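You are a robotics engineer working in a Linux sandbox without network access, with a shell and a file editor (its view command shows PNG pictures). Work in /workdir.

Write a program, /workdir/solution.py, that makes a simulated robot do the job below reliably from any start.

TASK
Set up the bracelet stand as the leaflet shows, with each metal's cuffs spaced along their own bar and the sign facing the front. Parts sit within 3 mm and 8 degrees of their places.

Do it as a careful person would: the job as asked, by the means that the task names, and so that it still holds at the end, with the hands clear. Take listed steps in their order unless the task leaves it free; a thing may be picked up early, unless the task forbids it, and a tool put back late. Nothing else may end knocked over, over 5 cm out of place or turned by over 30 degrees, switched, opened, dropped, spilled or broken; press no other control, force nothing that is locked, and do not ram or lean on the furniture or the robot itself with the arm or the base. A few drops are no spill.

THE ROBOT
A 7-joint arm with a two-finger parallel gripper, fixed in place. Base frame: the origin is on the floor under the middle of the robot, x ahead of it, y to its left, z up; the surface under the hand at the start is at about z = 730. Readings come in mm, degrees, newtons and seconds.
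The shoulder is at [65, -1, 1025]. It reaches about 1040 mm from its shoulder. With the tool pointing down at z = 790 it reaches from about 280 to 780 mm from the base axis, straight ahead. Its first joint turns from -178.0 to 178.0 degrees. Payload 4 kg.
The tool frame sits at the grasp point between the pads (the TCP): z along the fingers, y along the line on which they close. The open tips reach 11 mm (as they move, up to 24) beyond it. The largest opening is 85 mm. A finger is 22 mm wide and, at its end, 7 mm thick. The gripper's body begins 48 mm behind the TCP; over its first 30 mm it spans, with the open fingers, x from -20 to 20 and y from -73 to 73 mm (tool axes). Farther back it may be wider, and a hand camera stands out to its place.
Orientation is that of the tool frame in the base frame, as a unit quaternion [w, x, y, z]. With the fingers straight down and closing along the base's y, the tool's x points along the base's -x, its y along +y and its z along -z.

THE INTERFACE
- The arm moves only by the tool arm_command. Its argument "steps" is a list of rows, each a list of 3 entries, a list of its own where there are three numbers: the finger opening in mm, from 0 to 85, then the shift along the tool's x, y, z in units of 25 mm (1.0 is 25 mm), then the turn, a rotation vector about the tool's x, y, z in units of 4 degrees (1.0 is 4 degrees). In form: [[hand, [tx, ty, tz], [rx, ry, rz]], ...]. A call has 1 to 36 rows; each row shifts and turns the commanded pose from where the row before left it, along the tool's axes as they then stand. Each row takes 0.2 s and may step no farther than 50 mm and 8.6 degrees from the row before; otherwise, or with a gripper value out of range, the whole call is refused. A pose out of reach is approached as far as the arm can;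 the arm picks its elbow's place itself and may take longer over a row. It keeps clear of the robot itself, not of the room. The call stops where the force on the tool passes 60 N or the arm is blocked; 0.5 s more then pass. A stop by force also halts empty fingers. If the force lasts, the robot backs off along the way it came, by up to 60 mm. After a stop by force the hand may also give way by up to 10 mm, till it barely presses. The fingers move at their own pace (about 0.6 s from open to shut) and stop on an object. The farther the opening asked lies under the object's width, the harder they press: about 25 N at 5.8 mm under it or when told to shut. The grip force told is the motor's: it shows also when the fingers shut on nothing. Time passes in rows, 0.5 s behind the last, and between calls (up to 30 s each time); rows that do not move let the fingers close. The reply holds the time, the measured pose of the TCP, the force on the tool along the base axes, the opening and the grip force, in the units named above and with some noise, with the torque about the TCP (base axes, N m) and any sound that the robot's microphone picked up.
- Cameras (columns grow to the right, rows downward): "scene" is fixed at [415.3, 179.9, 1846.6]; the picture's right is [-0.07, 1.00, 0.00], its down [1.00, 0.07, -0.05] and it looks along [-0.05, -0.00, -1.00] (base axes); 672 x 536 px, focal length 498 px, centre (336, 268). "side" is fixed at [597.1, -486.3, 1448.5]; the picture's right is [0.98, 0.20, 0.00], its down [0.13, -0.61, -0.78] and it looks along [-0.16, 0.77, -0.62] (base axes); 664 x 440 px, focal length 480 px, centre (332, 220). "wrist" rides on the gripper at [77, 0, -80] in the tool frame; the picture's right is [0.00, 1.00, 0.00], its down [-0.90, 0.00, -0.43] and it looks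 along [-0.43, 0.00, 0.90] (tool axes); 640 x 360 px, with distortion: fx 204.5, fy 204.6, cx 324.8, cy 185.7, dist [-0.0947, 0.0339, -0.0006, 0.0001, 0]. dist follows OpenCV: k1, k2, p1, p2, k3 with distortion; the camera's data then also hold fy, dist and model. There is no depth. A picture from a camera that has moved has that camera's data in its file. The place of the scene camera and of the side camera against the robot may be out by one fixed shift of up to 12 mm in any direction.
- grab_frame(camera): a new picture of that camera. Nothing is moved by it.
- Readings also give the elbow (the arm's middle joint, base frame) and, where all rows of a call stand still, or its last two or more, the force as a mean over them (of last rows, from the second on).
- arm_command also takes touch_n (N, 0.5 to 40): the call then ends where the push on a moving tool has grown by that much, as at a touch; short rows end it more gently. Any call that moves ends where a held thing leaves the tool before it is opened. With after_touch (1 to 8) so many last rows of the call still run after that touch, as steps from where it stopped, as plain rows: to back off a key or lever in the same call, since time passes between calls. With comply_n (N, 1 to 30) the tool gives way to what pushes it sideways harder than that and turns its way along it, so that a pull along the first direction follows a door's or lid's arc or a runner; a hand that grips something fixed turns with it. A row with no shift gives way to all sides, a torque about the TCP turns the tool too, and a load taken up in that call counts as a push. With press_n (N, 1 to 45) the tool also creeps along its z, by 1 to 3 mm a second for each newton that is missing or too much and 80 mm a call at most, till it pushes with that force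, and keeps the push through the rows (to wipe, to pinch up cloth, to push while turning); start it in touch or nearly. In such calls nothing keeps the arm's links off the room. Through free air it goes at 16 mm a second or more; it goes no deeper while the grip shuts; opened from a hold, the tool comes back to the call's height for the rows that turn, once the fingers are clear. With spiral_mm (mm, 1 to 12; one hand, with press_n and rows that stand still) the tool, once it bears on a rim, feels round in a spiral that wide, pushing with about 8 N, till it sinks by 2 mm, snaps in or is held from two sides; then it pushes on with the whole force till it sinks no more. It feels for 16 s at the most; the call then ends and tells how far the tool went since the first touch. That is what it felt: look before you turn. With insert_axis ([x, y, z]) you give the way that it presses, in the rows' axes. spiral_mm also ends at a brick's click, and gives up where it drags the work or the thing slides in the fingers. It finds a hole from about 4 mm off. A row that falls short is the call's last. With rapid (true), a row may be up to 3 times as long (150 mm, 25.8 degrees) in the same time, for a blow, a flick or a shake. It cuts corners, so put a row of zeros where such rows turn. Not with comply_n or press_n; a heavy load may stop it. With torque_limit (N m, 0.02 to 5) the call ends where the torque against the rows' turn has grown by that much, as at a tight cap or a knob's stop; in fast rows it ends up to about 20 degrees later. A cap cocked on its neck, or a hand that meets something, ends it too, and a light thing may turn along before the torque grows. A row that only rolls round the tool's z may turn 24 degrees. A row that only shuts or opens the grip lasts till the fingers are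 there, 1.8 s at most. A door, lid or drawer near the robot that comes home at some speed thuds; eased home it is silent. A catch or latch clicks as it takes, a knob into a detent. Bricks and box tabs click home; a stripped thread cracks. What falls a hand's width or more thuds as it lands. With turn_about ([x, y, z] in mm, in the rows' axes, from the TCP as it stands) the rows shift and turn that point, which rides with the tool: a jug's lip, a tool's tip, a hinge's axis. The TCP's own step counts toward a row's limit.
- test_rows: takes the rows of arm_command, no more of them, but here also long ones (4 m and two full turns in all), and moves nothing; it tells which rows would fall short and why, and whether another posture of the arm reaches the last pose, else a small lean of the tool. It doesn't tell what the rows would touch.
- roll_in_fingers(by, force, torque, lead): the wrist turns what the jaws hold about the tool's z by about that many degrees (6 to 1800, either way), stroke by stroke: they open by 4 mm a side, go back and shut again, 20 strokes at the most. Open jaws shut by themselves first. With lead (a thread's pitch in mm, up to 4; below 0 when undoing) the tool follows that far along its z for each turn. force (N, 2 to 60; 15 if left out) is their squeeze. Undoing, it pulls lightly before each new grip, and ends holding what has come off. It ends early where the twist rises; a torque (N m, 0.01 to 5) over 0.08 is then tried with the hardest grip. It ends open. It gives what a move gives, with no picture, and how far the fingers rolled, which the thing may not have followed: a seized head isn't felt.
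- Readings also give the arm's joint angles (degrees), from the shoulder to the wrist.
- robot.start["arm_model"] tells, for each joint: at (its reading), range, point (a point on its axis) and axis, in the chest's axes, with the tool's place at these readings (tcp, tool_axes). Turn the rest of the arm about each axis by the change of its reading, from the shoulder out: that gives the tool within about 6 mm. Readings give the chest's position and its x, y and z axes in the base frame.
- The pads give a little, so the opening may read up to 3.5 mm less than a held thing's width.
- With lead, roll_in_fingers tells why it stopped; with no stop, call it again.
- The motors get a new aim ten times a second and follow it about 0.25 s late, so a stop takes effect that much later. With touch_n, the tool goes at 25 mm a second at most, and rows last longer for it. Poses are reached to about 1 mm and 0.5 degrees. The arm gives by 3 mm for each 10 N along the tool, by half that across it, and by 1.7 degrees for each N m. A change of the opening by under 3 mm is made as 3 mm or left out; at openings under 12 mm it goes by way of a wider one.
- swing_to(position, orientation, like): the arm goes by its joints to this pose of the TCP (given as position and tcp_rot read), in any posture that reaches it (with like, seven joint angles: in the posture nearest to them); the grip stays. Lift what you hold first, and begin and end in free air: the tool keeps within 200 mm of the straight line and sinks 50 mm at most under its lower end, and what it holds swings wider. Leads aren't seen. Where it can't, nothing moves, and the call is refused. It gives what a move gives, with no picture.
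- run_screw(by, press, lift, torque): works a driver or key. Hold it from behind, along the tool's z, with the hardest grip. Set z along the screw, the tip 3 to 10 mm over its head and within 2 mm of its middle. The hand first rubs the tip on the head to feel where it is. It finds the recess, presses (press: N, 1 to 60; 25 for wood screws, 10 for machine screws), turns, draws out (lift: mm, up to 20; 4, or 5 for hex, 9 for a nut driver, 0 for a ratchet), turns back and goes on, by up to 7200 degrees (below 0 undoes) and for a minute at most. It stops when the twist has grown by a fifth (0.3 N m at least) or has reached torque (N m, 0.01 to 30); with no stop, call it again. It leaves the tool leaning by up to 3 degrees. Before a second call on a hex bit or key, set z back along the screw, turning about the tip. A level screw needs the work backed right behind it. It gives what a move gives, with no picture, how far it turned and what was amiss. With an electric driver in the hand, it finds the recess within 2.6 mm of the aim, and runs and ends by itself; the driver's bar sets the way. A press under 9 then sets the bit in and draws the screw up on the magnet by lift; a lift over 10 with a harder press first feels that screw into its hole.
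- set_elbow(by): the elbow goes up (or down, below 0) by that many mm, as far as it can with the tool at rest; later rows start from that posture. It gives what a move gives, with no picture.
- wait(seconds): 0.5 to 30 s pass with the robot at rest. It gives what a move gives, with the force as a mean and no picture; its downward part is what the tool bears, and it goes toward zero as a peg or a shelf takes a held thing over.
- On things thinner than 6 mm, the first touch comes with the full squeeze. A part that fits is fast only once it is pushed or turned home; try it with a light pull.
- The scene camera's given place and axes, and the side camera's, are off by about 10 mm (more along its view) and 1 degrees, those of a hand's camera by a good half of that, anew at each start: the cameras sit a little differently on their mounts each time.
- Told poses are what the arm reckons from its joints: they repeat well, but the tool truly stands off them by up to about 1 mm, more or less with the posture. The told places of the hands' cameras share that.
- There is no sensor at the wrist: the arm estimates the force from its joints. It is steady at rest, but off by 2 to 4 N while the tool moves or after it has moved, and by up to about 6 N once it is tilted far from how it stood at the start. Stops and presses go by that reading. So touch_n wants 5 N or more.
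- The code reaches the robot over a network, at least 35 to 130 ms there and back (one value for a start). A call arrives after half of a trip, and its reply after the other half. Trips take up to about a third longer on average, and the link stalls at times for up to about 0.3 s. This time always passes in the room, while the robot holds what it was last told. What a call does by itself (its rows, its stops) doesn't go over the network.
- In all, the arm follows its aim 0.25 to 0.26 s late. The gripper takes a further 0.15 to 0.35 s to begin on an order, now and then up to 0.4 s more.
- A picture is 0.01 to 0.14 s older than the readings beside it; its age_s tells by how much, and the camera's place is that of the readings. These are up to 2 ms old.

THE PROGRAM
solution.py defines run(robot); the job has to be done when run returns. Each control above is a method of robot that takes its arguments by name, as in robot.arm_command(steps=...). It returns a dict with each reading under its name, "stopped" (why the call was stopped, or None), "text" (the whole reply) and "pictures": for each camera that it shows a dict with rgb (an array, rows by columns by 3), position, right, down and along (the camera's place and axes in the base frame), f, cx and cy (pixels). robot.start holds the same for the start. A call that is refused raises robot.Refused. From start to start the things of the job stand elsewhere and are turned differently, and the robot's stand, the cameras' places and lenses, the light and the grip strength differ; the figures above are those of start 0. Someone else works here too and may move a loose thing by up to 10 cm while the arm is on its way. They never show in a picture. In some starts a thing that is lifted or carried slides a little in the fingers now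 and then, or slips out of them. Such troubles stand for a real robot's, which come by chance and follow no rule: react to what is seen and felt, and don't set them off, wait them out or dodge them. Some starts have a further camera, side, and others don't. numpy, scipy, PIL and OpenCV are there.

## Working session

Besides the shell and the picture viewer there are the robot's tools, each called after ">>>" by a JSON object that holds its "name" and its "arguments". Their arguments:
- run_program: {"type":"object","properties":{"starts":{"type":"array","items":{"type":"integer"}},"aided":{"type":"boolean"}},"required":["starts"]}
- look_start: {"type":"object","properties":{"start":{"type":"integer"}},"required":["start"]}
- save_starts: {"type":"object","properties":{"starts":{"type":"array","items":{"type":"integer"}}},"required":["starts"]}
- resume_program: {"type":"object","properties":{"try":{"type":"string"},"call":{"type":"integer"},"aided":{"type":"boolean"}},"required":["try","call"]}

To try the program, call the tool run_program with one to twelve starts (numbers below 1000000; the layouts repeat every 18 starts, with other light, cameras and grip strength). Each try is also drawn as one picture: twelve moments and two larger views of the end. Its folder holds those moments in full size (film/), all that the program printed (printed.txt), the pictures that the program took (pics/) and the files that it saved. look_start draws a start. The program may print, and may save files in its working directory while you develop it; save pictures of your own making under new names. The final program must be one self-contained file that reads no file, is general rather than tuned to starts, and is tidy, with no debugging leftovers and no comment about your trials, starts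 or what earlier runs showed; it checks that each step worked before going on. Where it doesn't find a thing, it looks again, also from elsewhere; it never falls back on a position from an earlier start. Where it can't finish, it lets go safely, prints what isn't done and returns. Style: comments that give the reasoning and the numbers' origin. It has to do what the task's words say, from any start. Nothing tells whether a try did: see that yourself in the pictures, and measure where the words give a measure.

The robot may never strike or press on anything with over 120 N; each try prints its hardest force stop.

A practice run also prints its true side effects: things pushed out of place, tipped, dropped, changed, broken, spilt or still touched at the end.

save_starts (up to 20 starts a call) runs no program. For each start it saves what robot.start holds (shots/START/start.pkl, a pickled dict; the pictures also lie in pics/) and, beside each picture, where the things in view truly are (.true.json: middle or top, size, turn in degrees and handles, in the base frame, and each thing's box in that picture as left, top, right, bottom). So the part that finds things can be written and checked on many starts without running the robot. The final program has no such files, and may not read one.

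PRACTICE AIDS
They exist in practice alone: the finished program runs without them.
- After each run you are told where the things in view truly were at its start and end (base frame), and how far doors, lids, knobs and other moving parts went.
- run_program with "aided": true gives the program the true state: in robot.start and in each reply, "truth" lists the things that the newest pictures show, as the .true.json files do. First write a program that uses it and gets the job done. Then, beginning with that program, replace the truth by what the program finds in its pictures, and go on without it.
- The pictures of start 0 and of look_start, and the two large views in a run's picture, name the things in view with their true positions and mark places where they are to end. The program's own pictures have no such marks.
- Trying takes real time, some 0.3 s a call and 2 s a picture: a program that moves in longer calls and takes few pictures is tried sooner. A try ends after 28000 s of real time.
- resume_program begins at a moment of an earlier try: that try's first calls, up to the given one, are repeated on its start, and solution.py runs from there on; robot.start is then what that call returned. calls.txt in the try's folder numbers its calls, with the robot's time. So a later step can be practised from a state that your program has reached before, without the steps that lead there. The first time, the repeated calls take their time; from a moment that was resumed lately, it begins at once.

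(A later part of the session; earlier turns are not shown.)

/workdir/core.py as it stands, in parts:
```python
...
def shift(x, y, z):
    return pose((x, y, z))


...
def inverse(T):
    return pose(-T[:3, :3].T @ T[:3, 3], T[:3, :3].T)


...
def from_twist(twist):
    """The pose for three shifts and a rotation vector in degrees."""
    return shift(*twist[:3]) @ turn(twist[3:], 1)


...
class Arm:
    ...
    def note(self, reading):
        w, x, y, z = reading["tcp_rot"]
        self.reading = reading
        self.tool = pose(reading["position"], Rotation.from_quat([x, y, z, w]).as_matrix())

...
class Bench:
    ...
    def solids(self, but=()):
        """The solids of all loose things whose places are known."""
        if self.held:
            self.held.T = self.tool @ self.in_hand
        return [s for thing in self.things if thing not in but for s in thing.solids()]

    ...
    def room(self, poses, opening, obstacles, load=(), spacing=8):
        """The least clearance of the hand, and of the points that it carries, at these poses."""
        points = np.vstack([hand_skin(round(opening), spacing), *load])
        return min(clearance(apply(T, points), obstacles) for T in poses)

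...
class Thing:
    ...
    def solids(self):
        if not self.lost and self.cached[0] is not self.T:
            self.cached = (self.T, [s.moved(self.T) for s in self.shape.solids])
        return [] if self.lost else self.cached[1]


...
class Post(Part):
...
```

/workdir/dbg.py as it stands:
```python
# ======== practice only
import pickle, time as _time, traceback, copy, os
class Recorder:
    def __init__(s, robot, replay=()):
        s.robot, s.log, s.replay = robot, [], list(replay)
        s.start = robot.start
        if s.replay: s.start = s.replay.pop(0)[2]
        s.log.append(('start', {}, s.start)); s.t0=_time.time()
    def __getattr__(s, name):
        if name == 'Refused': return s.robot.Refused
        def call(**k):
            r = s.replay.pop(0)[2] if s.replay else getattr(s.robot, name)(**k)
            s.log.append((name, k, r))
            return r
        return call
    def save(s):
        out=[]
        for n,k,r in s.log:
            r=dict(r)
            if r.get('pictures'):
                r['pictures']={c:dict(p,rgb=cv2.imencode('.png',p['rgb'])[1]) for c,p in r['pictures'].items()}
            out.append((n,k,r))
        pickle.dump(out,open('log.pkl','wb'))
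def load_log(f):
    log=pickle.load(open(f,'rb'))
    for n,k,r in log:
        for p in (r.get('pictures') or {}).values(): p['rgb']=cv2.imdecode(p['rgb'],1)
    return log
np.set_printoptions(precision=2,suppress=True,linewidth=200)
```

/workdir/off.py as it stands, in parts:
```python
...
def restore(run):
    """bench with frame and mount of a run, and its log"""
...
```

>>> {"name": "run_program", "arguments": {"starts": [31,32,33,34]}}

```text
start 31: the program ran to its end; ended at 727 s after 405 calls; force stops 0; side effects: none; picture: runs/015_start31/film.png
truly, at the start (base frame, mm): stepped side middle [491.0, 384.0, 811.0], turned -90.0 degrees; stepped side middle [491.0, 336.0, 811.0], turned -90.0 degrees; velvet bar middle [481.0, 284.0, 751.0], turned 0.0 degrees; velvet bar middle [481.0, 229.0, 751.0], turned 0.0 degrees; velvet bar middle [481.0, 174.0, 751.0], turned 0.0 degrees; copper cuff middle [451.0, -328.0, 776.0], turned -90.0 degrees; copper cuff middle [351.0, -280.0, 776.0], turned -90.0 degrees; copper cuff middle [551.0, -376.0, 776.0], turned -90.0 degrees; brass cuff middle [351.0, -376.0, 776.0], turned -90.0 degrees; brass cuff middle [451.0, -280.0, 776.0], turned -90.0 degrees; brass cuff middle [551.0, -328.0, 776.0], turned -90.0 degrees; aluminium cuff middle [551.0, -280.0, 776.0], turned -90.0 degrees; aluminium cuff middle [451.0, -376.0, 776.0], turned -90.0 degrees; aluminium cuff middle [351.0, -328.0, 776.0], turned -90.0 degrees; shop sign middle [319.0, 244.0, 760.0], turned -90.0 degrees; ring post middle [585.0, -73.0, 776.0], turned 81.0 degrees
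truly, at the end (base frame, mm): stepped side middle [422.0, 107.0, 816.0], turned -90.0 degrees; stepped side middle [421.0, -93.0, 816.0], turned -90.0 degrees; velvet bar middle [483.0, 7.0, 878.0], turned 90.0 degrees; velvet bar middle [421.0, 6.0, 848.0], turned 90.0 degrees; velvet bar middle [359.0, 8.0, 818.0], turned -90.0 degrees; copper cuff middle [359.0, 6.0, 805.0], turned -88.0 degrees; copper cuff middle [359.0, 61.0, 805.0], turned -89.0 degrees; copper cuff middle [358.0, -47.0, 805.0], turned -89.0 degrees; brass cuff middle [420.0, 62.0, 835.0], turned -90.0 degrees; brass cuff middle [420.0, 7.0, 835.0], turned -90.0 degrees; brass cuff middle [419.0, -49.0, 835.0], turned 91.0 degrees; aluminium cuff middle [483.0, -49.0, 865.0], turned -90.0 degrees; aluminium cuff middle [483.0, 7.0, 865.0], turned -89.0 degrees; aluminium cuff middle [482.0, 63.0, 865.0], turned -90.0 degrees; shop sign middle [317.0, 8.0, 765.0], turned -90.0 degrees; ring post middle [381.0, -153.0, 782.0], turned 0.0 degrees
the brass cuff has shifted in the fingers
done

start 32: the program ran to its end; ended at 725 s after 391 calls; force stops 0; side effects: none; picture: runs/015_start32/film.png
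truly, at the start (base frame, mm): stepped side middle [111.0, 654.0, 811.0], turned -45.0 degrees; stepped side middle [145.0, 620.0, 811.0], turned -45.0 degrees; velvet bar middle [175.0, 576.0, 751.0], turned 45.0 degrees; velvet bar middle [214.0, 537.0, 751.0], turned 45.0 degrees; velvet bar middle [252.0, 499.0, 751.0], turned 45.0 degrees; copper cuff middle [586.0, 122.0, 776.0], turned -45.0 degrees; copper cuff middle [482.0, 86.0, 776.0], turned -45.0 degrees; copper cuff middle [691.0, 159.0, 776.0], turned -45.0 degrees; brass cuff middle [549.0, 18.0, 776.0], turned -45.0 degrees; brass cuff middle [552.0, 156.0, 776.0], turned -45.0 degrees; brass cuff middle [657.0, 193.0, 776.0], turned -45.0 degrees; aluminium cuff middle [623.0, 227.0, 776.0], turned -45.0 degrees; aluminium cuff middle [620.0, 88.0, 776.0], turned -45.0 degrees; aluminium cuff middle [515.0, 52.0, 776.0], turned -45.0 degrees; shop sign middle [88.0, 433.0, 760.0], turned -45.0 degrees; ring post middle [641.0, 345.0, 767.0], turned 140.0 degrees
truly, at the end (base frame, mm): stepped side middle [258.0, 409.0, 816.0], turned -45.0 degrees; stepped side middle [399.0, 267.0, 816.0], turned -45.0 degrees; velvet bar middle [372.0, 382.0, 878.0], turned 135.0 degrees; velvet bar middle [329.0, 338.0, 848.0], turned 135.0 degrees; velvet bar middle [284.0, 294.0, 818.0], turned 135.0 degrees; copper cuff middle [284.0, 294.0, 805.0], turned -45.0 degrees; copper cuff middle [246.0, 332.0, 805.0], turned -45.0 degrees; copper cuff middle [323.0, 255.0, 805.0], turned -45.0 degrees; brass cuff middle [290.0, 377.0, 835.0], turned -45.0 degrees; brass cuff middle [328.0, 338.0, 835.0], turned -43.0 degrees; brass cuff middle [367.0, 299.0, 835.0], turned -45.0 degrees; aluminium cuff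 middle [412.0, 343.0, 865.0], turned -45.0 degrees; aluminium cuff middle [372.0, 383.0, 865.0], turned -44.0 degrees; aluminium cuff middle [334.0, 421.0, 865.0], turned -44.0 degrees; shop sign middle [255.0, 264.0, 765.0], turned -45.0 degrees; ring post middle [413.0, 197.0, 782.0], turned 46.0 degrees
done

start 33: the program ran to its end; ended at 1184 s after 544 calls; force stops 0; side effects: none; picture: runs/015_start33/film.png
truly, at the start (base frame, mm): stepped side middle [441.0, 284.0, 811.0], turned -90.0 degrees; stepped side middle [441.0, 236.0, 811.0], turned -90.0 degrees; velvet bar middle [431.0, 184.0, 751.0], turned 0.0 degrees; velvet bar middle [431.0, 129.0, 751.0], turned 0.0 degrees; velvet bar middle [431.0, 74.0, 751.0], turned 0.0 degrees; copper cuff middle [401.0, -428.0, 776.0], turned -90.0 degrees; copper cuff middle [301.0, -380.0, 776.0], turned -90.0 degrees; copper cuff middle [501.0, -476.0, 776.0], turned -90.0 degrees; brass cuff middle [301.0, -476.0, 776.0], turned -90.0 degrees; brass cuff middle [401.0, -380.0, 776.0], turned -90.0 degrees; brass cuff middle [501.0, -428.0, 776.0], turned -90.0 degrees; aluminium cuff middle [501.0, -380.0, 776.0], turned -90.0 degrees; aluminium cuff middle [401.0, -476.0, 776.0], turned -90.0 degrees; aluminium cuff middle [301.0, -428.0, 776.0], turned -90.0 degrees; shop sign middle [269.0, 144.0, 760.0], turned -90.0 degrees; ring post middle [572.0, -155.0, 767.0], turned -123.0 degrees
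truly, at the end (base frame, mm): stepped side middle [371.0, 7.0, 816.0], turned -90.0 degrees; stepped side middle [371.0, -193.0, 816.0], turned -90.0 degrees; velvet bar middle [433.0, -93.0, 878.0], turned -90.0 degrees; velvet bar middle [371.0, -93.0, 848.0], turned -90.0 degrees; velvet bar middle [309.0, -92.0, 818.0], turned -90.0 degrees; copper cuff middle [309.0, -94.0, 805.0], turned -90.0 degrees; copper cuff middle [309.0, -39.0, 805.0], turned -90.0 degrees; copper cuff middle [310.0, -148.0, 805.0], turned -89.0 degrees; brass cuff middle [371.0, -38.0, 835.0], turned -90.0 degrees; brass cuff middle [371.0, -93.0, 835.0], turned -90.0 degrees; brass cuff middle [371.0, -149.0, 835.0], turned -90.0 degrees; aluminium cuff middle [433.0, -147.0, 865.0], turned -89.0 degrees; aluminium cuff middle [433.0, -93.0, 865.0], turned -90.0 degrees; aluminium cuff middle [432.0, -39.0, 865.0], turned -90.0 degrees; shop sign middle [269.0, 144.0, 760.0], turned -90.0 degrees; ring post middle [331.0, -253.0, 782.0], turned -90.0 degrees
the post is not where it was
STUCK the brass ring is nowhere to be seen

start 34: the program ran to its end; ended at 1169 s after 547 calls; force stops 0; side effects: none; picture: runs/015_start34/film.png
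truly, at the start (base frame, mm): stepped side middle [491.0, 284.0, 811.0], turned -90.0 degrees; stepped side middle [491.0, 236.0, 811.0], turned -90.0 degrees; velvet bar middle [481.0, 184.0, 751.0], turned 0.0 degrees; velvet bar middle [481.0, 129.0, 751.0], turned 0.0 degrees; velvet bar middle [481.0, 74.0, 751.0], turned 0.0 degrees; copper cuff middle [451.0, -428.0, 776.0], turned -90.0 degrees; copper cuff middle [351.0, -380.0, 776.0], turned -90.0 degrees; copper cuff middle [551.0, -476.0, 776.0], turned -90.0 degrees; brass cuff middle [351.0, -476.0, 776.0], turned -90.0 degrees; brass cuff middle [451.0, -380.0, 776.0], turned -90.0 degrees; brass cuff middle [551.0, -428.0, 776.0], turned -90.0 degrees; aluminium cuff middle [551.0, -380.0, 776.0], turned -90.0 degrees; aluminium cuff middle [451.0, -476.0, 776.0], turned -90.0 degrees; aluminium cuff middle [351.0, -428.0, 776.0], turned -90.0 degrees; shop sign middle [319.0, 144.0, 760.0], turned -90.0 degrees; ring post middle [270.0, -212.0, 767.0], turned -133.0 degrees
truly, at the end (base frame, mm): stepped side middle [421.0, 7.0, 816.0], turned -90.0 degrees; stepped side middle [421.0, -193.0, 816.0], turned -90.0 degrees; velvet bar middle [483.0, -93.0, 878.0], turned 90.0 degrees; velvet bar middle [421.0, -93.0, 848.0], turned -90.0 degrees; velvet bar middle [359.0, -92.0, 818.0], turned -90.0 degrees; copper cuff middle [358.0, -93.0, 805.0], turned -90.0 degrees; copper cuff middle [359.0, -38.0, 805.0], turned -89.0 degrees; copper cuff middle [359.0, -148.0, 805.0], turned -90.0 degrees; brass cuff middle [419.0, -38.0, 835.0], turned -90.0 degrees; brass cuff middle [420.0, -93.0, 835.0], turned -90.0 degrees; brass cuff middle [421.0, -148.0, 835.0], turned -90.0 degrees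; aluminium cuff middle [483.0, -148.0, 865.0], turned -90.0 degrees; aluminium cuff middle [481.0, -93.0, 865.0], turned -90.0 degrees; aluminium cuff middle [484.0, -39.0, 865.0], turned -90.0 degrees; shop sign middle [319.0, 144.0, 760.0], turned -90.0 degrees; ring post middle [381.0, -253.0, 782.0], turned 90.0 degrees
the bar slipped out of the fingers
STUCK the brass ring is nowhere to be seen
```

```bash
cd /workdir; for s in 31 32; do echo == $s; grep -v -E "in hand|down|seat 0|plan | at \[" runs/015_start$s/log.txt | cut -c1-220; done
```

```text
== 31
[19] survey 0.96 [420.89   7.01 756.83  -0.02   0.01 -90.  ] [ 3.39  3.98  4.49  0.38  0.12 -0.5 ]
[19]   search post (0,) [(80.0, 164.0, 19.0, 0.47), (-93.0, 181.0, 10.0, 0.15), (42.0, 238.0, 8.0, 0.12)]
[27]   confirm post [ 80.02 164.28  -5.     0.    -0.    57.44] 0.86 0.47 3 0.0
[27]   search ring (0, 35, 60, 90) [(-95.0, 181.0, -13.0, 0.59), (42.0, 242.0, -23.0, 0.49), (253.0, 366.0, -21.0, 0.23), (252.0, 333.0, -22.0, 0.23)]
[34]   confirm ring [-95.05 181.32 -14.    -0.    -0.     1.19] 0.78 0.48 3 -0.0
[34]   search ring (0, 35, 60, 90) [(42.0, 242.0, -23.0, 0.49), (-339.0, -113.0, -12.0, 0.25), (253.0, 366.0, -21.0, 0.23), (252.0, 333.0, -22.0, 0.23)]
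[44]   confirm ring [ 42.03 241.48 -23.    -0.    -0.    -4.47] 0.7 0.4 3 -0.0
[60]   inspect side [ 0.24  0.16  0.58 -0.2   0.25  0.08] 0.91 176 158.6
[75]   inspect side [ 0.15  0.07  0.52 -0.2   0.15 -0.03] 0.91 175 183.6
[88]   slid [-0.48 -0.05 -2.05  0.05  3.64 -0.31]
[93]   inspect bar [-0.66 -0.01  1.35  0.35 -0.42 -0.32] 0.89 149 209.2
[112]   inspect bar [-0.77 -0.29  1.17 -0.08 -0.39 -0.2 ] 0.94 145 237.5
[130]   inspect bar [ 0.26 -0.68  1.33 -0.24 -0.14 -0.24] 0.99 147 264.2
[147]   inspect aluminium cuff [-0.06 -1.34  0.2   0.28 -1.1   0.67] 1.0 59 292.1
[159]   slid [ 0.02  0.07 -2.85 -0.06  1.55  0.1 ]
[164]   inspect aluminium cuff [ 0.68 -0.5   0.08  0.08 -0.78  1.31] 1.0 58 320.2
[181]   inspect aluminium cuff [ 1.43 -0.21  0.12  0.06 -1.24  0.77] 0.98 59 345.8
[199]   inspect brass cuff [ 0.57  0.03 -0.03  0.02 -0.85  0.52] 0.89 54 374.6
[218]   inspect brass cuff [ 0.47  0.45 -0.07 -0.13 -0.84  0.55] 0.88 59 403.4
[228] TROUBLE the brass cuff has shifted in the fingers [336.18 103.87  95.57] 417.5
[241]   stock 0.87 [ 0.05  0.61 -0.53  0.02 -0.07 -0.04]
[249]   confirm brass cuff [335.33 131.75  17.42 -12.53   0.17   0.42] 0.88 0.48 3 0.0
[249]   recheck aluminium cuff [-55.06  60.66 106.  ] 0.51 39
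[249]   recheck brass cuff [-54.43   0.03  75.77] 0.57 56
[249]   recheck brass cuff [ 0.47  0.45 75.73] 0.45 110
[249]   recheck aluminium cuff [  0.68  61.5  105.88] 0.47 132
[258]   slid [-0.72 -0.22  4.24  0.09  0.01 -0.24]
[267]   inspect brass cuff [-1.18  0.12 -0.01  0.05  0.74  1.29] 0.88 59 502.5
[284]   inspect copper cuff [ 0.73 -1.13  0.11  0.22 -0.55  1.7 ] 0.95 59 529.0
[298]   slid [ 0.12  0.08 -0.11  0.04  1.89  0.04]
[303]   inspect copper cuff [ 1.02 -0.37  0.03  0.03 -0.3   1.99] 0.91 58 559.6
[322]   inspect copper cuff [-0.18 -1.82  0.11  0.36 -0.57  1.11] 0.95 59 590.8
[330]   peg 2 0.67 [(np.float64(62.7), np.float64(0.38), 79), (np.float64(81.2), np.float64(0.67), 88), (np.float64(81.7), np.float64(0.65), 88), (np.float64(82.4), np.float64(0.68), 88), (np.float64(89.2), np.float64(0.
[347]   inspect post [ 0.05 -0.4   0.4   0.15 -0.42 -0.03] 0.79 115 636.0
[366]   inspect brass ring [ 0.13 -0.1  -0.65  0.08  0.19 -0.  ] 0.53 36 666.4
[385]   inspect silver ring [ 0.17  0.18 -0.82 -0.08  0.18  0.  ] 0.61 54 694.7
[405]   inspect sign [-0.06  0.18 -0.51 -0.54  0.09 -0.03] 1.0 114 727.0
== 32
[17] survey 0.96 [328.1  337.54 756.4   -0.     0.   -45.02] [ 0.01  4.75 12.47  0.1   0.2  -0.35]
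[17]   kit cuff [383.06  29.93  17.48   0.05  -0.49  -0.63] 0.65
[17]   search post (0,) [(217.0, 226.0, 11.0, 0.41), (580.0, 258.0, -14.0, 0.11), (-83.0, 160.0, 23.0, 0.1)]
[24]   confirm post [216.66 226.27 -14.     0.     0.    52.22] 0.78 0.4 3 0.0
[24]   search ring (0, 35, 60, 90) [(-83.0, 162.0, -14.0, 0.62), (299.0, -161.0, -25.0, 0.33), (-340.0, -110.0, -9.0, 0.22), (251.0, 343.0, -17.0, 0.21)]
[31]   confirm ring [-83.01 162.23 -14.    -0.    -0.    -1.3 ] 0.81 0.51 3 -0.0
[31]   search ring (0, 35, 60, 90) [(299.0, -161.0, -25.0, 0.33), (-83.0, 162.0, -13.0, 0.23), (-340.0, -110.0, -9.0, 0.22), (250.0, 337.0, -21.0, 0.21)]
[41]   confirm ring [ 299.11 -159.63  -23.     -0.     -0.     -0.68] 0.6 0.45 3 -0.0
[57]   inspect side [ 0.08  0.06  0.36 -0.13  0.22  0.09] 0.93 176 153.5
[72]   inspect side [-0.02 -0.06  0.42 -0.12 -0.06 -0.18] 0.87 163 180.0
[90]   inspect bar [-0.5  -0.66  1.42  0.05 -0.85 -0.15] 0.92 143 205.1
[109]   inspect bar [-0.07 -0.52  1.13  0.38 -0.29 -0.19] 0.93 147 234.0
[127]   inspect bar [ 0.1  -0.42  1.6   0.04 -0.44 -0.17] 0.86 147 261.1
[144]   inspect aluminium cuff [-0.01  0.26  0.12  0.1   0.24  1.54] 0.96 50 289.8
[161]   inspect aluminium cuff [-0.4   0.13  0.12 -0.29 -0.2   1.17] 0.96 50 318.1
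[178]   inspect aluminium cuff [ 0.53 -0.13  0.17  0.19  0.67  0.32] 0.98 50 343.6
[196]   inspect brass cuff [ 0.08 -0.18  0.1  -0.38  0.38  0.24] 0.94 48 372.8
[210]   slid [ 0.12  0.04 -0.15  0.04  1.81  0.05]
[215]   inspect brass cuff [-0.49 -0.68  0.11  0.09  0.54  1.6 ] 0.86 50 402.1
[234]   inspect brass cuff [ 0.4  -0.64  0.12  0.19  0.28  0.38] 0.92 50 431.8
[252]   inspect copper cuff [ 0.81 -0.42  0.14  0.1  -0.04 -0.17] 0.98 48 459.2
[271]   inspect copper cuff [ 0.09 -0.6   0.1   0.1  -0.11  0.28] 0.83 48 489.9
[290]   inspect copper cuff [ 0.51 -0.78  0.02  0.09  0.33  0.07] 0.78 50 520.8
[299]   peg 2 0.64 [(np.float64(52.7), np.float64(0.47), 88), (np.float64(55.5), np.float64(0.49), 88), (np.float64(76.4), np.float64(0.53), 62), (np.float64(86.3), np.float64(0.74), 68), (np.float64(4.1), np.float64(0.6
[317]   seat 1 True [-0.5   0.85 11.03] [-0.2, -0.5, 1.1] [38.8, 33.5, 14.3, 113.5, -14.6, 34.8, -80.4]
[322]   seat 2 True [-0.22 -0.14 10.61] [-1.7, -1.8, 0.8] [39.8, 33.7, 15.7, 113.5, -15.8, 35.2, -87.5]
[327]   seat 3 False [ 1.02 -0.17 10.82] [-5.6, -5.5, 20.7] [38.7, 33.6, 13.8, 113.4, -13.0, 34.7, -77.9]
[332]   seat 4 False [ 0.95 -0.29  2.94] [-1.7, -3.3, 4.3] [42.0, 34.9, 18.6, 114.1, -18.7, 33.9, -88.4]
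[335]   inspect post [ 0.04  0.18  1.4   0.02 -0.53  0.02] 0.53 116 608.0
[354]   inspect brass ring [-0.17  0.29  0.4  -0.16 -0.16 -0.  ] 0.75 28 669.6
[372]   inspect silver ring [ 0.02 -0.1   0.28  0.13  0.12  0.  ] 0.55 56 697.7
[391]   inspect sign [ 0.07  0.1  -0.61 -0.28 -0.14 -0.13] 1.0 114 724.9
```

```bash
cd /workdir && for s in 33 34; do echo == $s; grep -E "survey|search|confirm|TROUBLE|stock|recheck|ring|peg|kit" runs/015_start$s/log.txt | cut -c1-240; done
```

```text
== 33
[21] survey 0.95 [370.71 -92.43 756.65   0.08   0.1  -90.01] [-0.03 -3.4   5.7  -0.37  0.03  0.06]
[21]   kit cuff [286.57 130.2   17.52   0.17  -0.35  -0.31] 0.69
[21]   search post (0,) [(62.0, 201.0, 10.0, 0.38), (-58.0, 144.0, 12.0, 0.1), (174.0, 221.0, 7.0, 0.09), (576.0, 35.0, -12.0, 0.06)]
[21]   search post (68, 80, 92, 104) [(-49.0, 172.0, -0.0, 0.15), (-86.0, 142.0, -20.0, 0.15), (-69.0, 174.0, -10.0, 0.15), (-28.0, 144.0, -12.0, 0.15)]
[21]   search post (14, 28, 42, 56, 116, 130) [(63.0, 201.0, 10.0, 0.22), (-55.0, 146.0, 4.0, 0.16), (-84.0, 129.0, -19.0, 0.16), (-34.0, 139.0, 7.0, 0.12)]
[28]   confirm post [ 61.89 200.72 -14.    -0.    -0.    63.24] 0.78 0.39 3 0.0
[28]   search ring (0, 35, 60, 90) [(-57.0, 146.0, -17.0, 0.54), (176.0, 224.0, -24.0, 0.41), (-342.0, -111.0, -11.0, 0.24), (147.0, 275.0, -11.0, 0.21)]
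[37]   confirm ring [-58.03 145.34 -14.     0.    -0.    -0.31] 0.78 0.5 3 -0.0
[37]   search ring (0, 35, 60, 90) [(176.0, 224.0, -24.0, 0.41), (-58.0, 145.0, -14.0, 0.25), (-342.0, -111.0, -11.0, 0.24), (147.0, 275.0, -11.0, 0.21)]
[46]   confirm ring [176.5  223.52 -23.    -0.    -0.     5.17] 0.7 0.43 3 -0.0
[307]   peg 2 0.66 [(np.float64(57.9), np.float64(0.51), 79), (np.float64(59.7), np.float64(0.47), 79), (np.float64(87.0), np.float64(0.24), 62), (np.float64(2.3), np.float64(0.32), 63), (np.float64(20.7), np.float64(0.22), 88), (np.float64
[310] TROUBLE the post is not where it was [ 62.89 200.85  89.69] 586.1
[321]   stock 0.79 [-0.37  0.58 -0.06 -0.03 -0.06  0.01]
[321]   search post (0,) [(76.0, 195.0, 15.0, 0.15), (170.0, 225.0, 11.0, 0.04), (121.0, 81.0, 83.0, -0.01)]
[321]   search post (68, 80, 92, 104) [(113.0, 89.0, 9.0, 0.12), (45.0, 196.0, -16.0, 0.12), (73.0, 228.0, -10.0, 0.11), (89.0, 193.0, -3.0, 0.1)]
[321]   search post (14, 28, 42, 56, 116, 130) [(73.0, 194.0, 10.0, 0.39), (114.0, 92.0, 17.0, 0.08), (122.0, 39.0, 54.0, 0.06), (116.0, 94.0, 89.0, 0.03)]
[332]   confirm post [ 64.65 197.97 -12.05  31.91   9.87 119.49] 0.38 0.18 3 -0.9
[332]   recheck copper cuff [-54.72 -61.58  45.76] 0.62 66
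[332]   recheck aluminium cuff [-54.22  61.25 105.87] 0.55 176
[332]   recheck brass cuff [-0.59 -1.8  75.92] 0.62 134
[332]   recheck copper cuff [  0.93 -62.09  45.82] 0.64 83
[332]   recheck brass cuff [55.03 -0.91 75.87] 0.65 85
[332]   recheck brass ring [-58.03 145.34 -14.  ] 0.63 170
[332]   recheck silver ring [176.86 222.93 -23.01] 0.62 226
[350]   search post (0,) [(77.0, 193.0, 12.0, 0.19), (460.0, 9.0, 22.0, 0.09), (519.0, 25.0, 5.0, 0.06), (581.0, -21.0, -9.0, 0.05)]
[350]   search post (68, 80, 92, 104) [(84.0, 200.0, -2.0, 0.17), (-334.0, -100.0, -1.0, 0.13), (-319.0, -78.0, 30.0, 0.12), (-358.0, -104.0, 4.0, 0.11)]
[350]   search post (14, 28, 42, 56, 116, 130) [(73.0, 195.0, 9.0, 0.37), (-331.0, -123.0, 7.0, 0.18), (-360.0, -118.0, 13.0, 0.16), (33.0, 188.0, 4.0, 0.1)]
[361]   confirm post [ 65.74 199.08 -12.27  19.03  10.01  56.52] 0.78 0.38 3 0.1
[378] plan brass ring 4.8 22 1 [160. -40.  14.   0.   0. -30.]
[382] brass ring at [-58.29 144.54 -14.04   0.01  -0.    -0.31] moved [-0.26 -0.8  -0.04  0.01 -0.    0.  ] 0.88
[397]   inspect brass ring [-0.32  0.01  1.25  0.17 -0.16  0.  ] 0.4 52 802.8
[406]   stock 0.87 [ 0.4  -0.43  0.04  0.03  0.04  0.02]
[406]   search brass ring (0, 35, 60, 90) [(85.0, -8.0, 117.0, 0.16), (63.0, -68.0, 82.0, 0.16), (8.0, -9.0, 112.0, 0.15), (205.0, 50.0, -7.0, 0.09)]
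[414]   confirm brass ring [ 86.9  -10.59 110.42  29.78  19.3  -74.01] 0.22 0.08 3 2.9
[422]   confirm brass ring [ 51.07 -55.26  88.17 -49.35  44.35  81.2 ] 0.42 0.08 3 3.7
[422]   recheck brass cuff [-55.04  -1.01  75.91] 0.57 230
[442]   search brass ring (0, 35, 60, 90) [(315.0, 126.0, -12.0, 0.36), (294.0, 127.0, -14.0, 0.35), (356.0, 126.0, -11.0, 0.32), (-358.0, -108.0, -6.0, 0.29)]
[453]   confirm brass ring [302.3  128.57 -19.02  53.37  49.46 -80.35] 0.23 0.07 3 -4.5
[465]   confirm brass ring [294.78 127.1  -10.03 -63.57  61.25  73.61] 0.3 0.1 3 -3.5
[478]   confirm brass ring [343.1  121.7  -16.7   52.44  52.74 -78.32] 0.27 0.06 3 -4.4
[487]   confirm brass ring [-356.3  -116.96   -7.44  -66.81   70.51   65.81] 0.33 0.1 3 -0.4
[506]   search brass ring (0, 35, 60, 90) [(537.0, 296.0, 29.0, 0.33), (555.0, 298.0, 20.0, 0.29), (330.0, 125.0, -9.0, 0.26), (-366.0, -104.0, -6.0, 0.26)]
[513]   confirm brass ring [542.39 296.76  19.82 -90.96  50.82  91.56] 0.2 0.06 3 -3.1
[535]   confirm brass ring [317.48 131.8   -9.62  52.36  52.79 -78.25] 0.16 0.06 3 -3.3
[544]   confirm brass ring [-374.12 -116.67  -17.07   41.22   41.34  -82.2 ] 0.33 0.15 3 -4.5
== 34
[18] survey 0.95 [420.77 -92.74 756.89   0.02   0.06 -89.98] [-2.05 11.33 -2.41 -0.4   0.25  0.16]
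[18]   kit cuff [334.52 -69.99  17.07  -0.1    0.14  -0.29] 0.69
[18]   kit cuff [286.96 130.07  17.25   0.19  -0.51   0.07] 0.69
[18]   search post (0,) [(119.0, -150.0, 11.0, 0.29), (-134.0, 188.0, 7.0, 0.09), (221.0, 218.0, 6.0, 0.08), (454.0, -133.0, 25.0, 0.06)]
[18]   search post (68, 80, 92, 104) [(-152.0, 171.0, -18.0, 0.16), (108.0, -157.0, -1.0, 0.15), (234.0, 247.0, -13.0, 0.13), (196.0, 206.0, -10.0, 0.13)]
[18]   search post (14, 28, 42, 56, 116, 130) [(119.0, -150.0, 11.0, 0.27), (200.0, 236.0, -5.0, 0.12), (-128.0, 192.0, 5.0, 0.11), (201.0, 203.0, -6.0, 0.1)]
[25]   confirm post [ 119.12 -150.41  -14.     -0.     -0.     77.02] 0.65 0.33 3 0.0
[25]   search ring (0, 35, 60, 90) [(-129.0, 189.0, -13.0, 0.47), (218.0, 221.0, -25.0, 0.44), (-318.0, -91.0, 13.0, 0.29), (-374.0, -118.0, -19.0, 0.25)]
[37]   confirm ring [-128.86  189.24  -14.     -0.     -0.     -4.14] 0.71 0.43 3 -0.0
[37]   search ring (0, 35, 60, 90) [(218.0, 221.0, -25.0, 0.44), (-318.0, -91.0, 13.0, 0.29), (-374.0, -118.0, -19.0, 0.25), (227.0, 209.0, -10.0, 0.19)]
[50]   confirm ring [230.52 206.35 -18.73 -29.02  45.4   66.22] 0.08 0.02 3 -2.8
[60]   confirm ring [-310.55 -102.76    1.31   -3.63   81.03    6.41] 0.36 0.04 3 -2.3
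[69]   confirm ring [-359.88 -129.47   -7.44  -67.     69.81   64.19] 0.29 0.13 3 -0.4
[69]   confirm ring [215.47 197.32 -21.96   0.     0.     0.  ] 0.0 0.0 0 -3.7
[69]   confirm ring [ 16.53 263.44 -29.01   0.     0.     0.  ] 0.0 0.0 0 -6.0
[85]   search ring (0, 35, 60, 90) [(132.0, 226.0, -21.0, 0.3), (-318.0, -87.0, 24.0, 0.28), (-321.0, -100.0, 6.0, 0.24), (-363.0, -114.0, -14.0, 0.22)]
[95]   confirm ring [133.28 227.24 -23.    -0.    -0.     0.27] 0.61 0.31 3 -0.0
[172] TROUBLE the bar slipped out of the fingers [-276.21   85.88   35.26] 424.8
[181]   stock 0.77 [-0.19  0.02 -0.61 -0.07 -0.05 -0.03]
[188]   confirm bar [-276.86   60.75   -6.1    66.27  -66.47  -71.24] 0.75 0.39 3 -0.1
[188]   recheck copper cuff [286.51 -70.02  17.04] 0.55 22
[188]   recheck silver ring [-128.86  189.24  -14.  ] 0.63 250
[375]   peg 2 0.66 [(np.float64(75.0), np.float64(0.37), 78), (np.float64(81.2), np.float64(0.35), 78), (np.float64(85.7), np.float64(0.31), 78), (np.float64(24.5), np.float64(0.37), 78), (np.float64(31.5), np.float64(0.37), 79), (np.float6
[392] plan brass ring 4.7 22 1 [160. -40.  14.   0.   0.  15.]
[394] brass ring at [132.53 227.95 -22.25   0.07   0.04   0.3 ] moved [-0.8   0.63 -0.01 -0.   -0.01  0.  ] 0.71
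[407]   inspect brass ring [-0.17  0.28  0.6  -0.01 -0.14  0.  ] 0.4 52 830.3
[417]   stock 0.85 [ 0.54 -0.09  0.22  0.06 -0.01  0.04]
[417]   search brass ring (0, 35, 60, 90) [(79.0, 48.0, 93.0, 0.14), (117.0, 89.0, 76.0, 0.09), (202.0, 54.0, -12.0, 0.09), (196.0, 84.0, -22.0, 0.07)]
[417]   recheck copper cuff [-55.43 -64.1   45.98] 0.6 233
[417]   recheck aluminium cuff [-54.51  62.56 105.83] 0.57 136
[417]   recheck brass cuff [-55.91  -2.31  75.92] 0.53 239
[417]   recheck aluminium cuff [ -0.98  59.71 106.04] 0.64 238
[439]   search brass ring (0, 35, 60, 90) [(322.0, 126.0, -14.0, 0.28), (302.0, 127.0, -15.0, 0.25), (-341.0, -108.0, -5.0, 0.25), (-110.0, -180.0, -19.0, 0.13)]
[451]   confirm brass ring [306.75 125.69 -11.22 -63.18  69.35  66.28] 0.16 0.05 3 -4.4
[464]   confirm brass ring [294.32 125.89  -8.68 -54.97  53.34  78.67] 0.28 0.09 3 -2.4
[479]   confirm brass ring [-341.39 -120.73  -16.03   48.15   45.51  -79.35] 0.43 0.16 3 -4.5
[498]   search brass ring (0, 35, 60, 90) [(-368.0, -106.0, -7.0, 0.26), (228.0, 322.0, -17.0, 0.23), (-320.0, -86.0, 5.0, 0.22), (-335.0, -99.0, -4.0, 0.22)]
[513]   confirm brass ring [-361.08 -118.59  -21.25   48.56   45.94  -79.87] 0.4 0.11 3 -5.8
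[524]   confirm brass ring [214.05 313.62 -20.33 -47.13  52.99  78.37] 0.44 0.1 3 -5.0
[536]   confirm brass ring [-320.13  -99.77   -1.06    6.61   30.59  -66.65] 0.23 0.03 3 -1.3
[547]   confirm brass ring [-339.85 -110.13   -1.04  -65.77   66.78   71.44] 0.33 0.17 3 5.7
```

View /workdir/runs/015_start31/film.png

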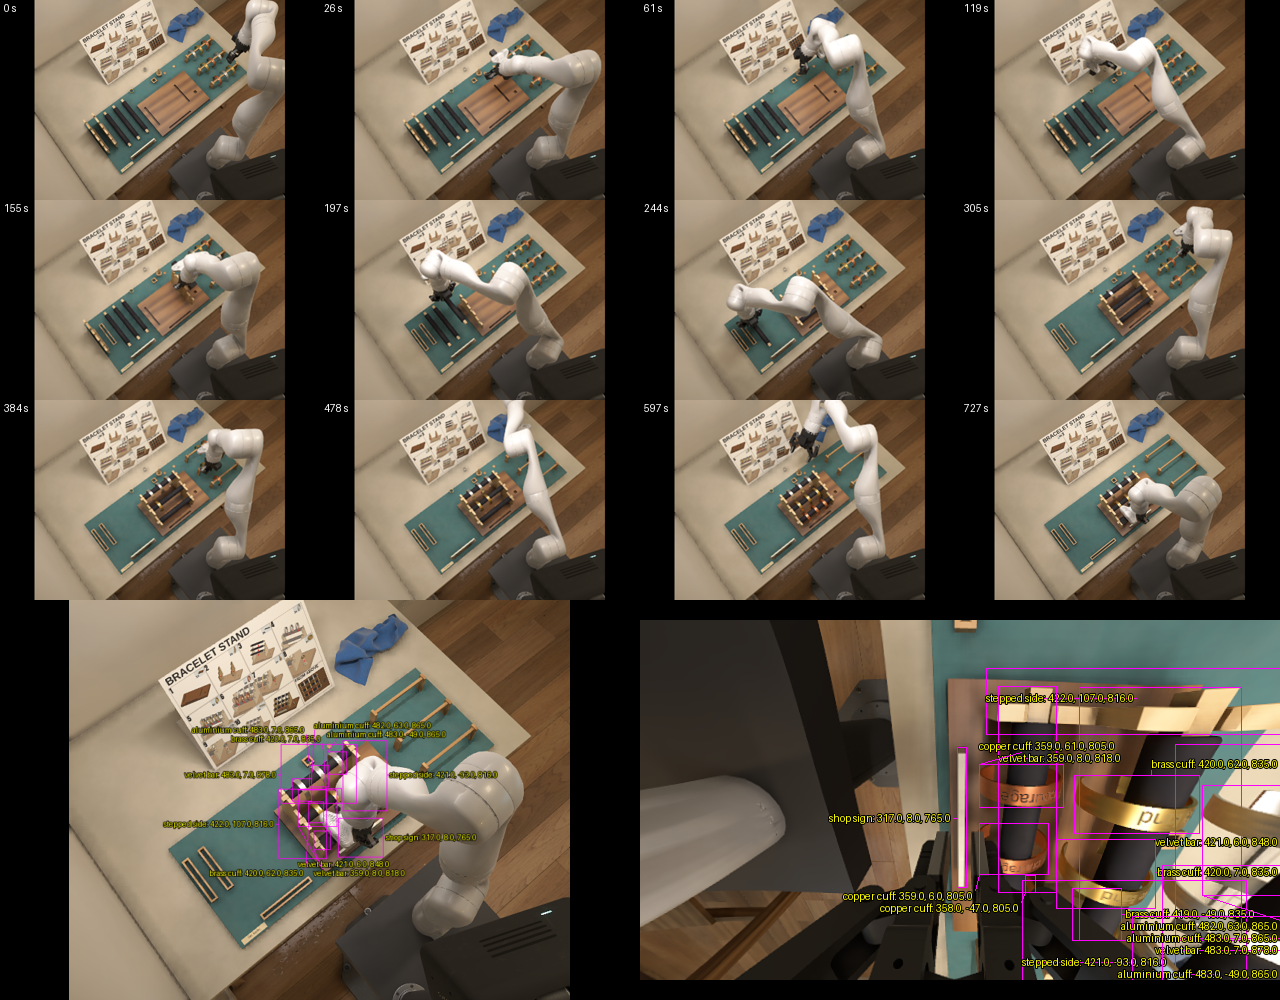

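```bash
cd /workdir && cat pic.py mont.py && python3 pic.py 3 015_start33:304,307,310,397,400 015_start34:407 && sed -n '/^\[307\]/,/^\[310\]/p' runs/015_start33/log.txt | sed 's/np.float64//g'; grep peg runs/015_start3*/log.txt | sed 's/np.float64//g'; sed -n '/^\[361\]/,/^\[397\]/p' runs/015_start33/log.txt | cut -c1-200
```

```text
import sys,pickle,cv2,numpy as np
from mont import mont
ims=[]
for a in sys.argv[2:]:
    run,ks=a.split(':'); l=pickle.load(open(f'runs/{run}/log.pkl','rb'))
    for k in map(int,ks.split(',')):
        while l[k][0]!='grab_frame': k+=1
        im=cv2.imdecode(list(l[k][2]['pictures'].values())[0]['rgb'],1)[...,::-1].copy()
        cv2.putText(im,f'{run[-7:]} {k}',(4,16),0,0.5,(0,255,255),1); ims.append(im)
n=int(sys.argv[1])
while len(ims)%n: ims.append(ims[0]*0)
cv2.imwrite('v/pic.png',np.vstack([np.hstack(ims[k:k+n]) for k in range(0,len(ims),n)]))
import sys, cv2, numpy as np
def mont(files, out, cols=3, scale=1.0):
    ims=[cv2.imread(f) if isinstance(f,str) else f for f in files]
    ims=[cv2.resize(i,None,fx=scale,fy=scale,interpolation=cv2.INTER_AREA if scale<1 else cv2.INTER_CUBIC) for i in ims]
    h=max(i.shape[0] for i in ims); w=max(i.shape[1] for i in ims)
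    rows=(len(ims)+cols-1)//cols
    M=np.zeros((rows*h,cols*w,3),np.uint8)
    for k,i in enumerate(ims):
        M[(k//cols)*h:(k//cols)*h+i.shape[0],(k%cols)*w:(k%cols)*w+i.shape[1]]=i
    cv2.imwrite(out,M)
if __name__=="__main__":
    mont(sys.argv[4:],sys.argv[1],int(sys.argv[2]),float(sys.argv[3]))
[307]   peg 2 0.66 [((57.9), (0.51), 79), ((59.7), (0.47), 79), ((87.0), (0.24), 62), ((2.3), (0.32), 63), ((20.7), (0.22), 88), ((27.8), (0.29), 89), ((38.6), (0.33), 88), ((47.8), (0.5), 88), ((57.1), (0.49), 84)]
[307] plan post 4.7 16.6 1 [160. -40.   0.   0.   0.   0.]
[310] post at [ 66.28 197.5  -14.01   0.03  -0.13  57.87] moved [-0.55 -5.13 -0.    0.03 -0.03  0.  ] 0.26
runs/015_start31/log.txt:[330]   peg 2 0.67 [((62.7), (0.38), 79), ((81.2), (0.67), 88), ((81.7), (0.65), 88), ((82.4), (0.68), 88), ((89.2), (0.57), 79), ((15.9), (0.46), 72), ((20.4), (0.41), 78), ((39.6), (0.31), 78), ((49.0), (0.32), 78)]
runs/015_start32/log.txt:[299]   peg 2 0.64 [((52.7), (0.47), 88), ((55.5), (0.49), 88), ((76.4), (0.53), 62), ((86.3), (0.74), 68), ((4.1), (0.69), 78), ((5.3), (0.69), 78), ((6.1), (0.68), 78), ((34.4), (0.39), 88), ((48.5), (0.43), 89)]
runs/015_start33/log.txt:[307]   peg 2 0.66 [((57.9), (0.51), 79), ((59.7), (0.47), 79), ((87.0), (0.24), 62), ((2.3), (0.32), 63), ((20.7), (0.22), 88), ((27.8), (0.29), 89), ((38.6), (0.33), 88), ((47.8), (0.5), 88), ((57.1), (0.49), 84)]
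runs/015_start34/log.txt:[375]   peg 2 0.66 [((75.0), (0.37), 78), ((81.2), (0.35), 78), ((85.7), (0.31), 78), ((24.5), (0.37), 78), ((31.5), (0.37), 79), ((46.0), (0.59), 88), ((46.7), (0.59), 88), ((47.3), (0.58), 88), ((65.3), (0.45), 88)]
[361]   confirm post [ 65.74 199.08 -12.27  19.03  10.01  56.52] 0.78 0.38 3 0.1
[361] plan post 4.6 16.6 1 [160. -40.   0.   0.   0.  90.]
[363] post at [ 65.62 199.21 -12.38  19.17  10.04  56.52] moved [ 0.04  0.12 -0.17  0.13 -0.04  0.02] 0.87
[365]   down False [-0.42  0.39  0.15 -0.06 -0.08 -0.11] [-0.7, -0.4, -0.4] [-18.6, 48.4, 19.7, 92.9, -48.0, 51.3, -57.0]
[367]   in hand [ 0.32  0.73 -0.26  0.18  0.51  0.  ] 0.71 83 16.3
[369]   in hand [ 0.17  0.67 -0.31  0.17  0.4   0.01] 0.7 87 16.3
[373]   in hand [ 0.19  0.7  -0.21  0.08  0.23  0.01] 0.65 86 16.3
[375]   seat 0 False [0.21 0.73 0.8 ] [1.6, 0.3, 1.2] [-27.9, 32.9, 21.0, 120.2, -22.4, 31.0, -25.5]
[378]   inspect post [-0.13 -0.19  0.76 -0.24 -0.18 -0.02] 0.78 118 768.6
[378] plan brass ring 4.8 22 1 [160. -40.  14.   0.   0. -30.]
[382] brass ring at [-58.29 144.54 -14.04   0.01  -0.    -0.31] moved [-0.26 -0.8  -0.04  0.01 -0.    0.  ] 0.88
[384]   down False [ 0.31  0.11 -0.17 -0.38  0.23 -0.09] [-1.7, 0.3, -0.1] [2.1, 42.4, 9.5, 104.4, -10.7, 34.1, -31.4]
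[386]   in hand [-0.1   0.41  0.01 -0.13 -0.07 -0.  ] 0.92 71 21.6
[388]   in hand [-0.07  0.24  0.05 -0.07 -0.07 -0.  ] 0.71 69 21.6
[392]   in hand [-0.06  0.31 -0.1  -0.13 -0.04 -0.  ] 0.6 70 21.6
[394]   seat 0 False [-0.76  0.34  1.28] [-0.5, 0.8, 0.4] [-29.8, 32.7, 18.3, 120.6, -20.2, 29.6, -11.7]
[397]   inspect brass ring [-0.32  0.01  1.25  0.17 -0.16  0.  ] 0.4 52 802.8
```

View /workdir/v/pic.png

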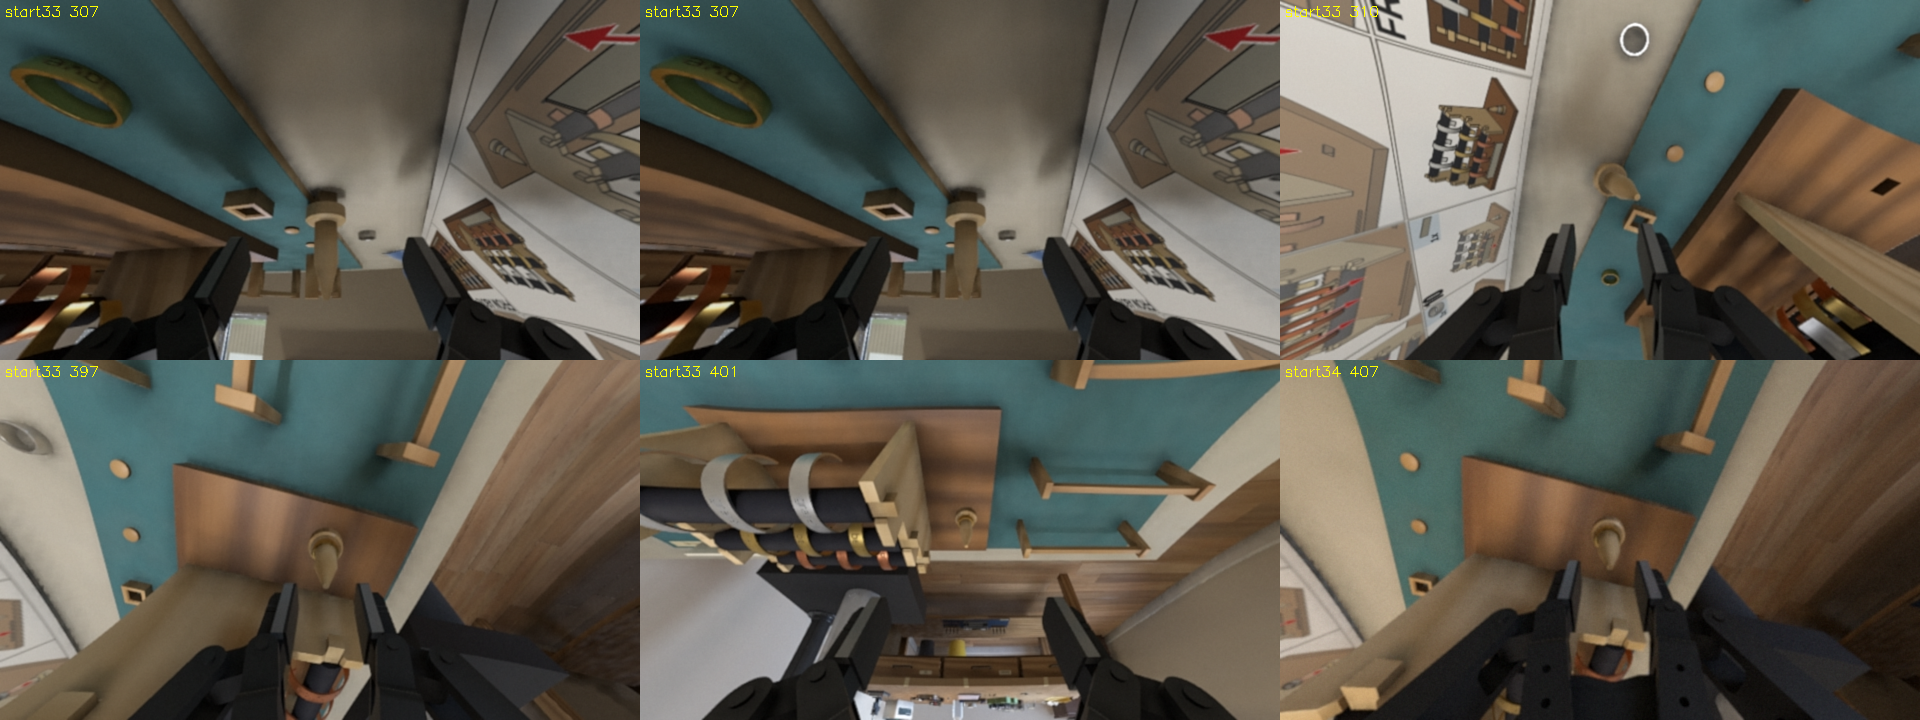

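```bash
cd /workdir && cat calls.py; python3 calls.py 015_start33 299 311; cat > t14.py <<'E'
from off import *
b,lg,at=restore('015_start33')
post=Post('p',shift(61.9,200.7,-14))
prev=None
for k in range(299,311):
    n,a,r=lg[k]
    if n=='arm_command':
        T=prev
        out=[]
        for h,t,w in a['steps']:
            T=T@from_twist(np.r_[np.array(t)*25,np.array(w)*4])
            out.append(round(b.room([inverse(b.frame)@T],h,post.solids(),spacing=4),1))
        print(k,a['steps'][0][0],out)
    if 'tcp_rot' in r: b.arm.note(r); prev=b.arm.tool
E
python3 t14.py
```

```text
import sys; sys.path.insert(0,'/workdir')
from off import *
b,lg,at=restore(sys.argv[1])
for k in range(int(sys.argv[2]),int(sys.argv[3])):
    n,a,r=lg[k]
    if 'position' in r: print(k,n,len(a.get('steps',[])),r['clock'],apply(inverse(b.frame),r['position']).round(1),r['ft_force'],r['gripper_width'],r['stopped'],r.get('sound'),[l for l in r['text'].split('\n') if 'sound' in l or 'hear' in l])
300 arm_command 3 563.6 [ 54.9 -87.8 169.9] [-1.0, 1.6, 0.0] 85.2 None None []
301 arm_command 16 567.4 [ 74.4 200.  167.7] [-0.6, 1.2, -1.1] 85.2 None None []
302 arm_command 6 569.1 [ 72.9 200.4  19. ] [-1.1, 1.1, 0.8] 85.2 None None []
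304 arm_command 4 571.6 [ 72.6 200.3 109.5] [-0.9, 1.0, -1.3] 85.2 None None []
305 arm_command 26 577.4 [ 24.5 210.9 108.3] [-1.7, 0.3, -0.1] 85.2 None None []
306 arm_command 4 578.7 [ 24.8 211.1  32.1] [-1.6, 1.7, 1.5] 85.2 None None []
308 arm_command 1 580.9 [ 24.1 210.6  47.2] [-1.0, 0.9, 0.1] 36.7 None None []
309 arm_command 23 586.1 [ 63.  200.4  89.6] [-1.8, 0.1, -0.7] 36.7 None None []Traceback (most recent call last):
  File "/workdir/t14.py", line 11, in <module>
    T=T@from_twist(np.r_[np.array(t)*25,np.array(w)*4])
      ~^~~~~~~~~~~~~~~~~~~~~~~~~~~~~~~~~~~~~~~~~~~~~~~~
ValueError: matmul: Input operand 0 does not have enough dimensions (has 0, gufunc core with signature (n?,k),(k,m?)->(n?,m?) requires 1)
```

```bash
cd /workdir && sed -i 's/range(299,311)/range(297,311)/; s/if n==.arm_command.:/if n=="arm_command" and prev is not None:/' t14.py && python3 t14.py | sed 's/np.float64//g'; python3 pic.py 2 015_start33:303,307
```

```text
298 25.0 [20, 20, 20, 20, 20, 20, 20]
300 85 [20, 20, 20]
301 85 [20, 20, 20, 20, 20, 20, 20, 20, 20, 20, 20, 20, 20, 20, 20, 20]
302 85 [20, 20, 20, 20, 20, 20]
304 85 [20, 20, 20, 20]
305 85 [20, 20, 20, 20, 20, 20, 20, 20, 20, 20, 20, 20, 20, 20, 20, 20, 20, 20, 20, 20, 20, 20, 20, 20, 20, 20]
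306 85 [20, 20, 20, 20]
308 36.6 [(18.3)]
309 36.6 [(17.2), (13.4), (7.7), (2.1), (-0.7), (-1.6), (-2.1), (-2.2), (-2.2), (-1.9), (-0.7), (-0.2), (2.8), (6.1), (9.1), (11.9), (14.2), (16.7), (17.2), (18.7), 20, 20, 20]
```

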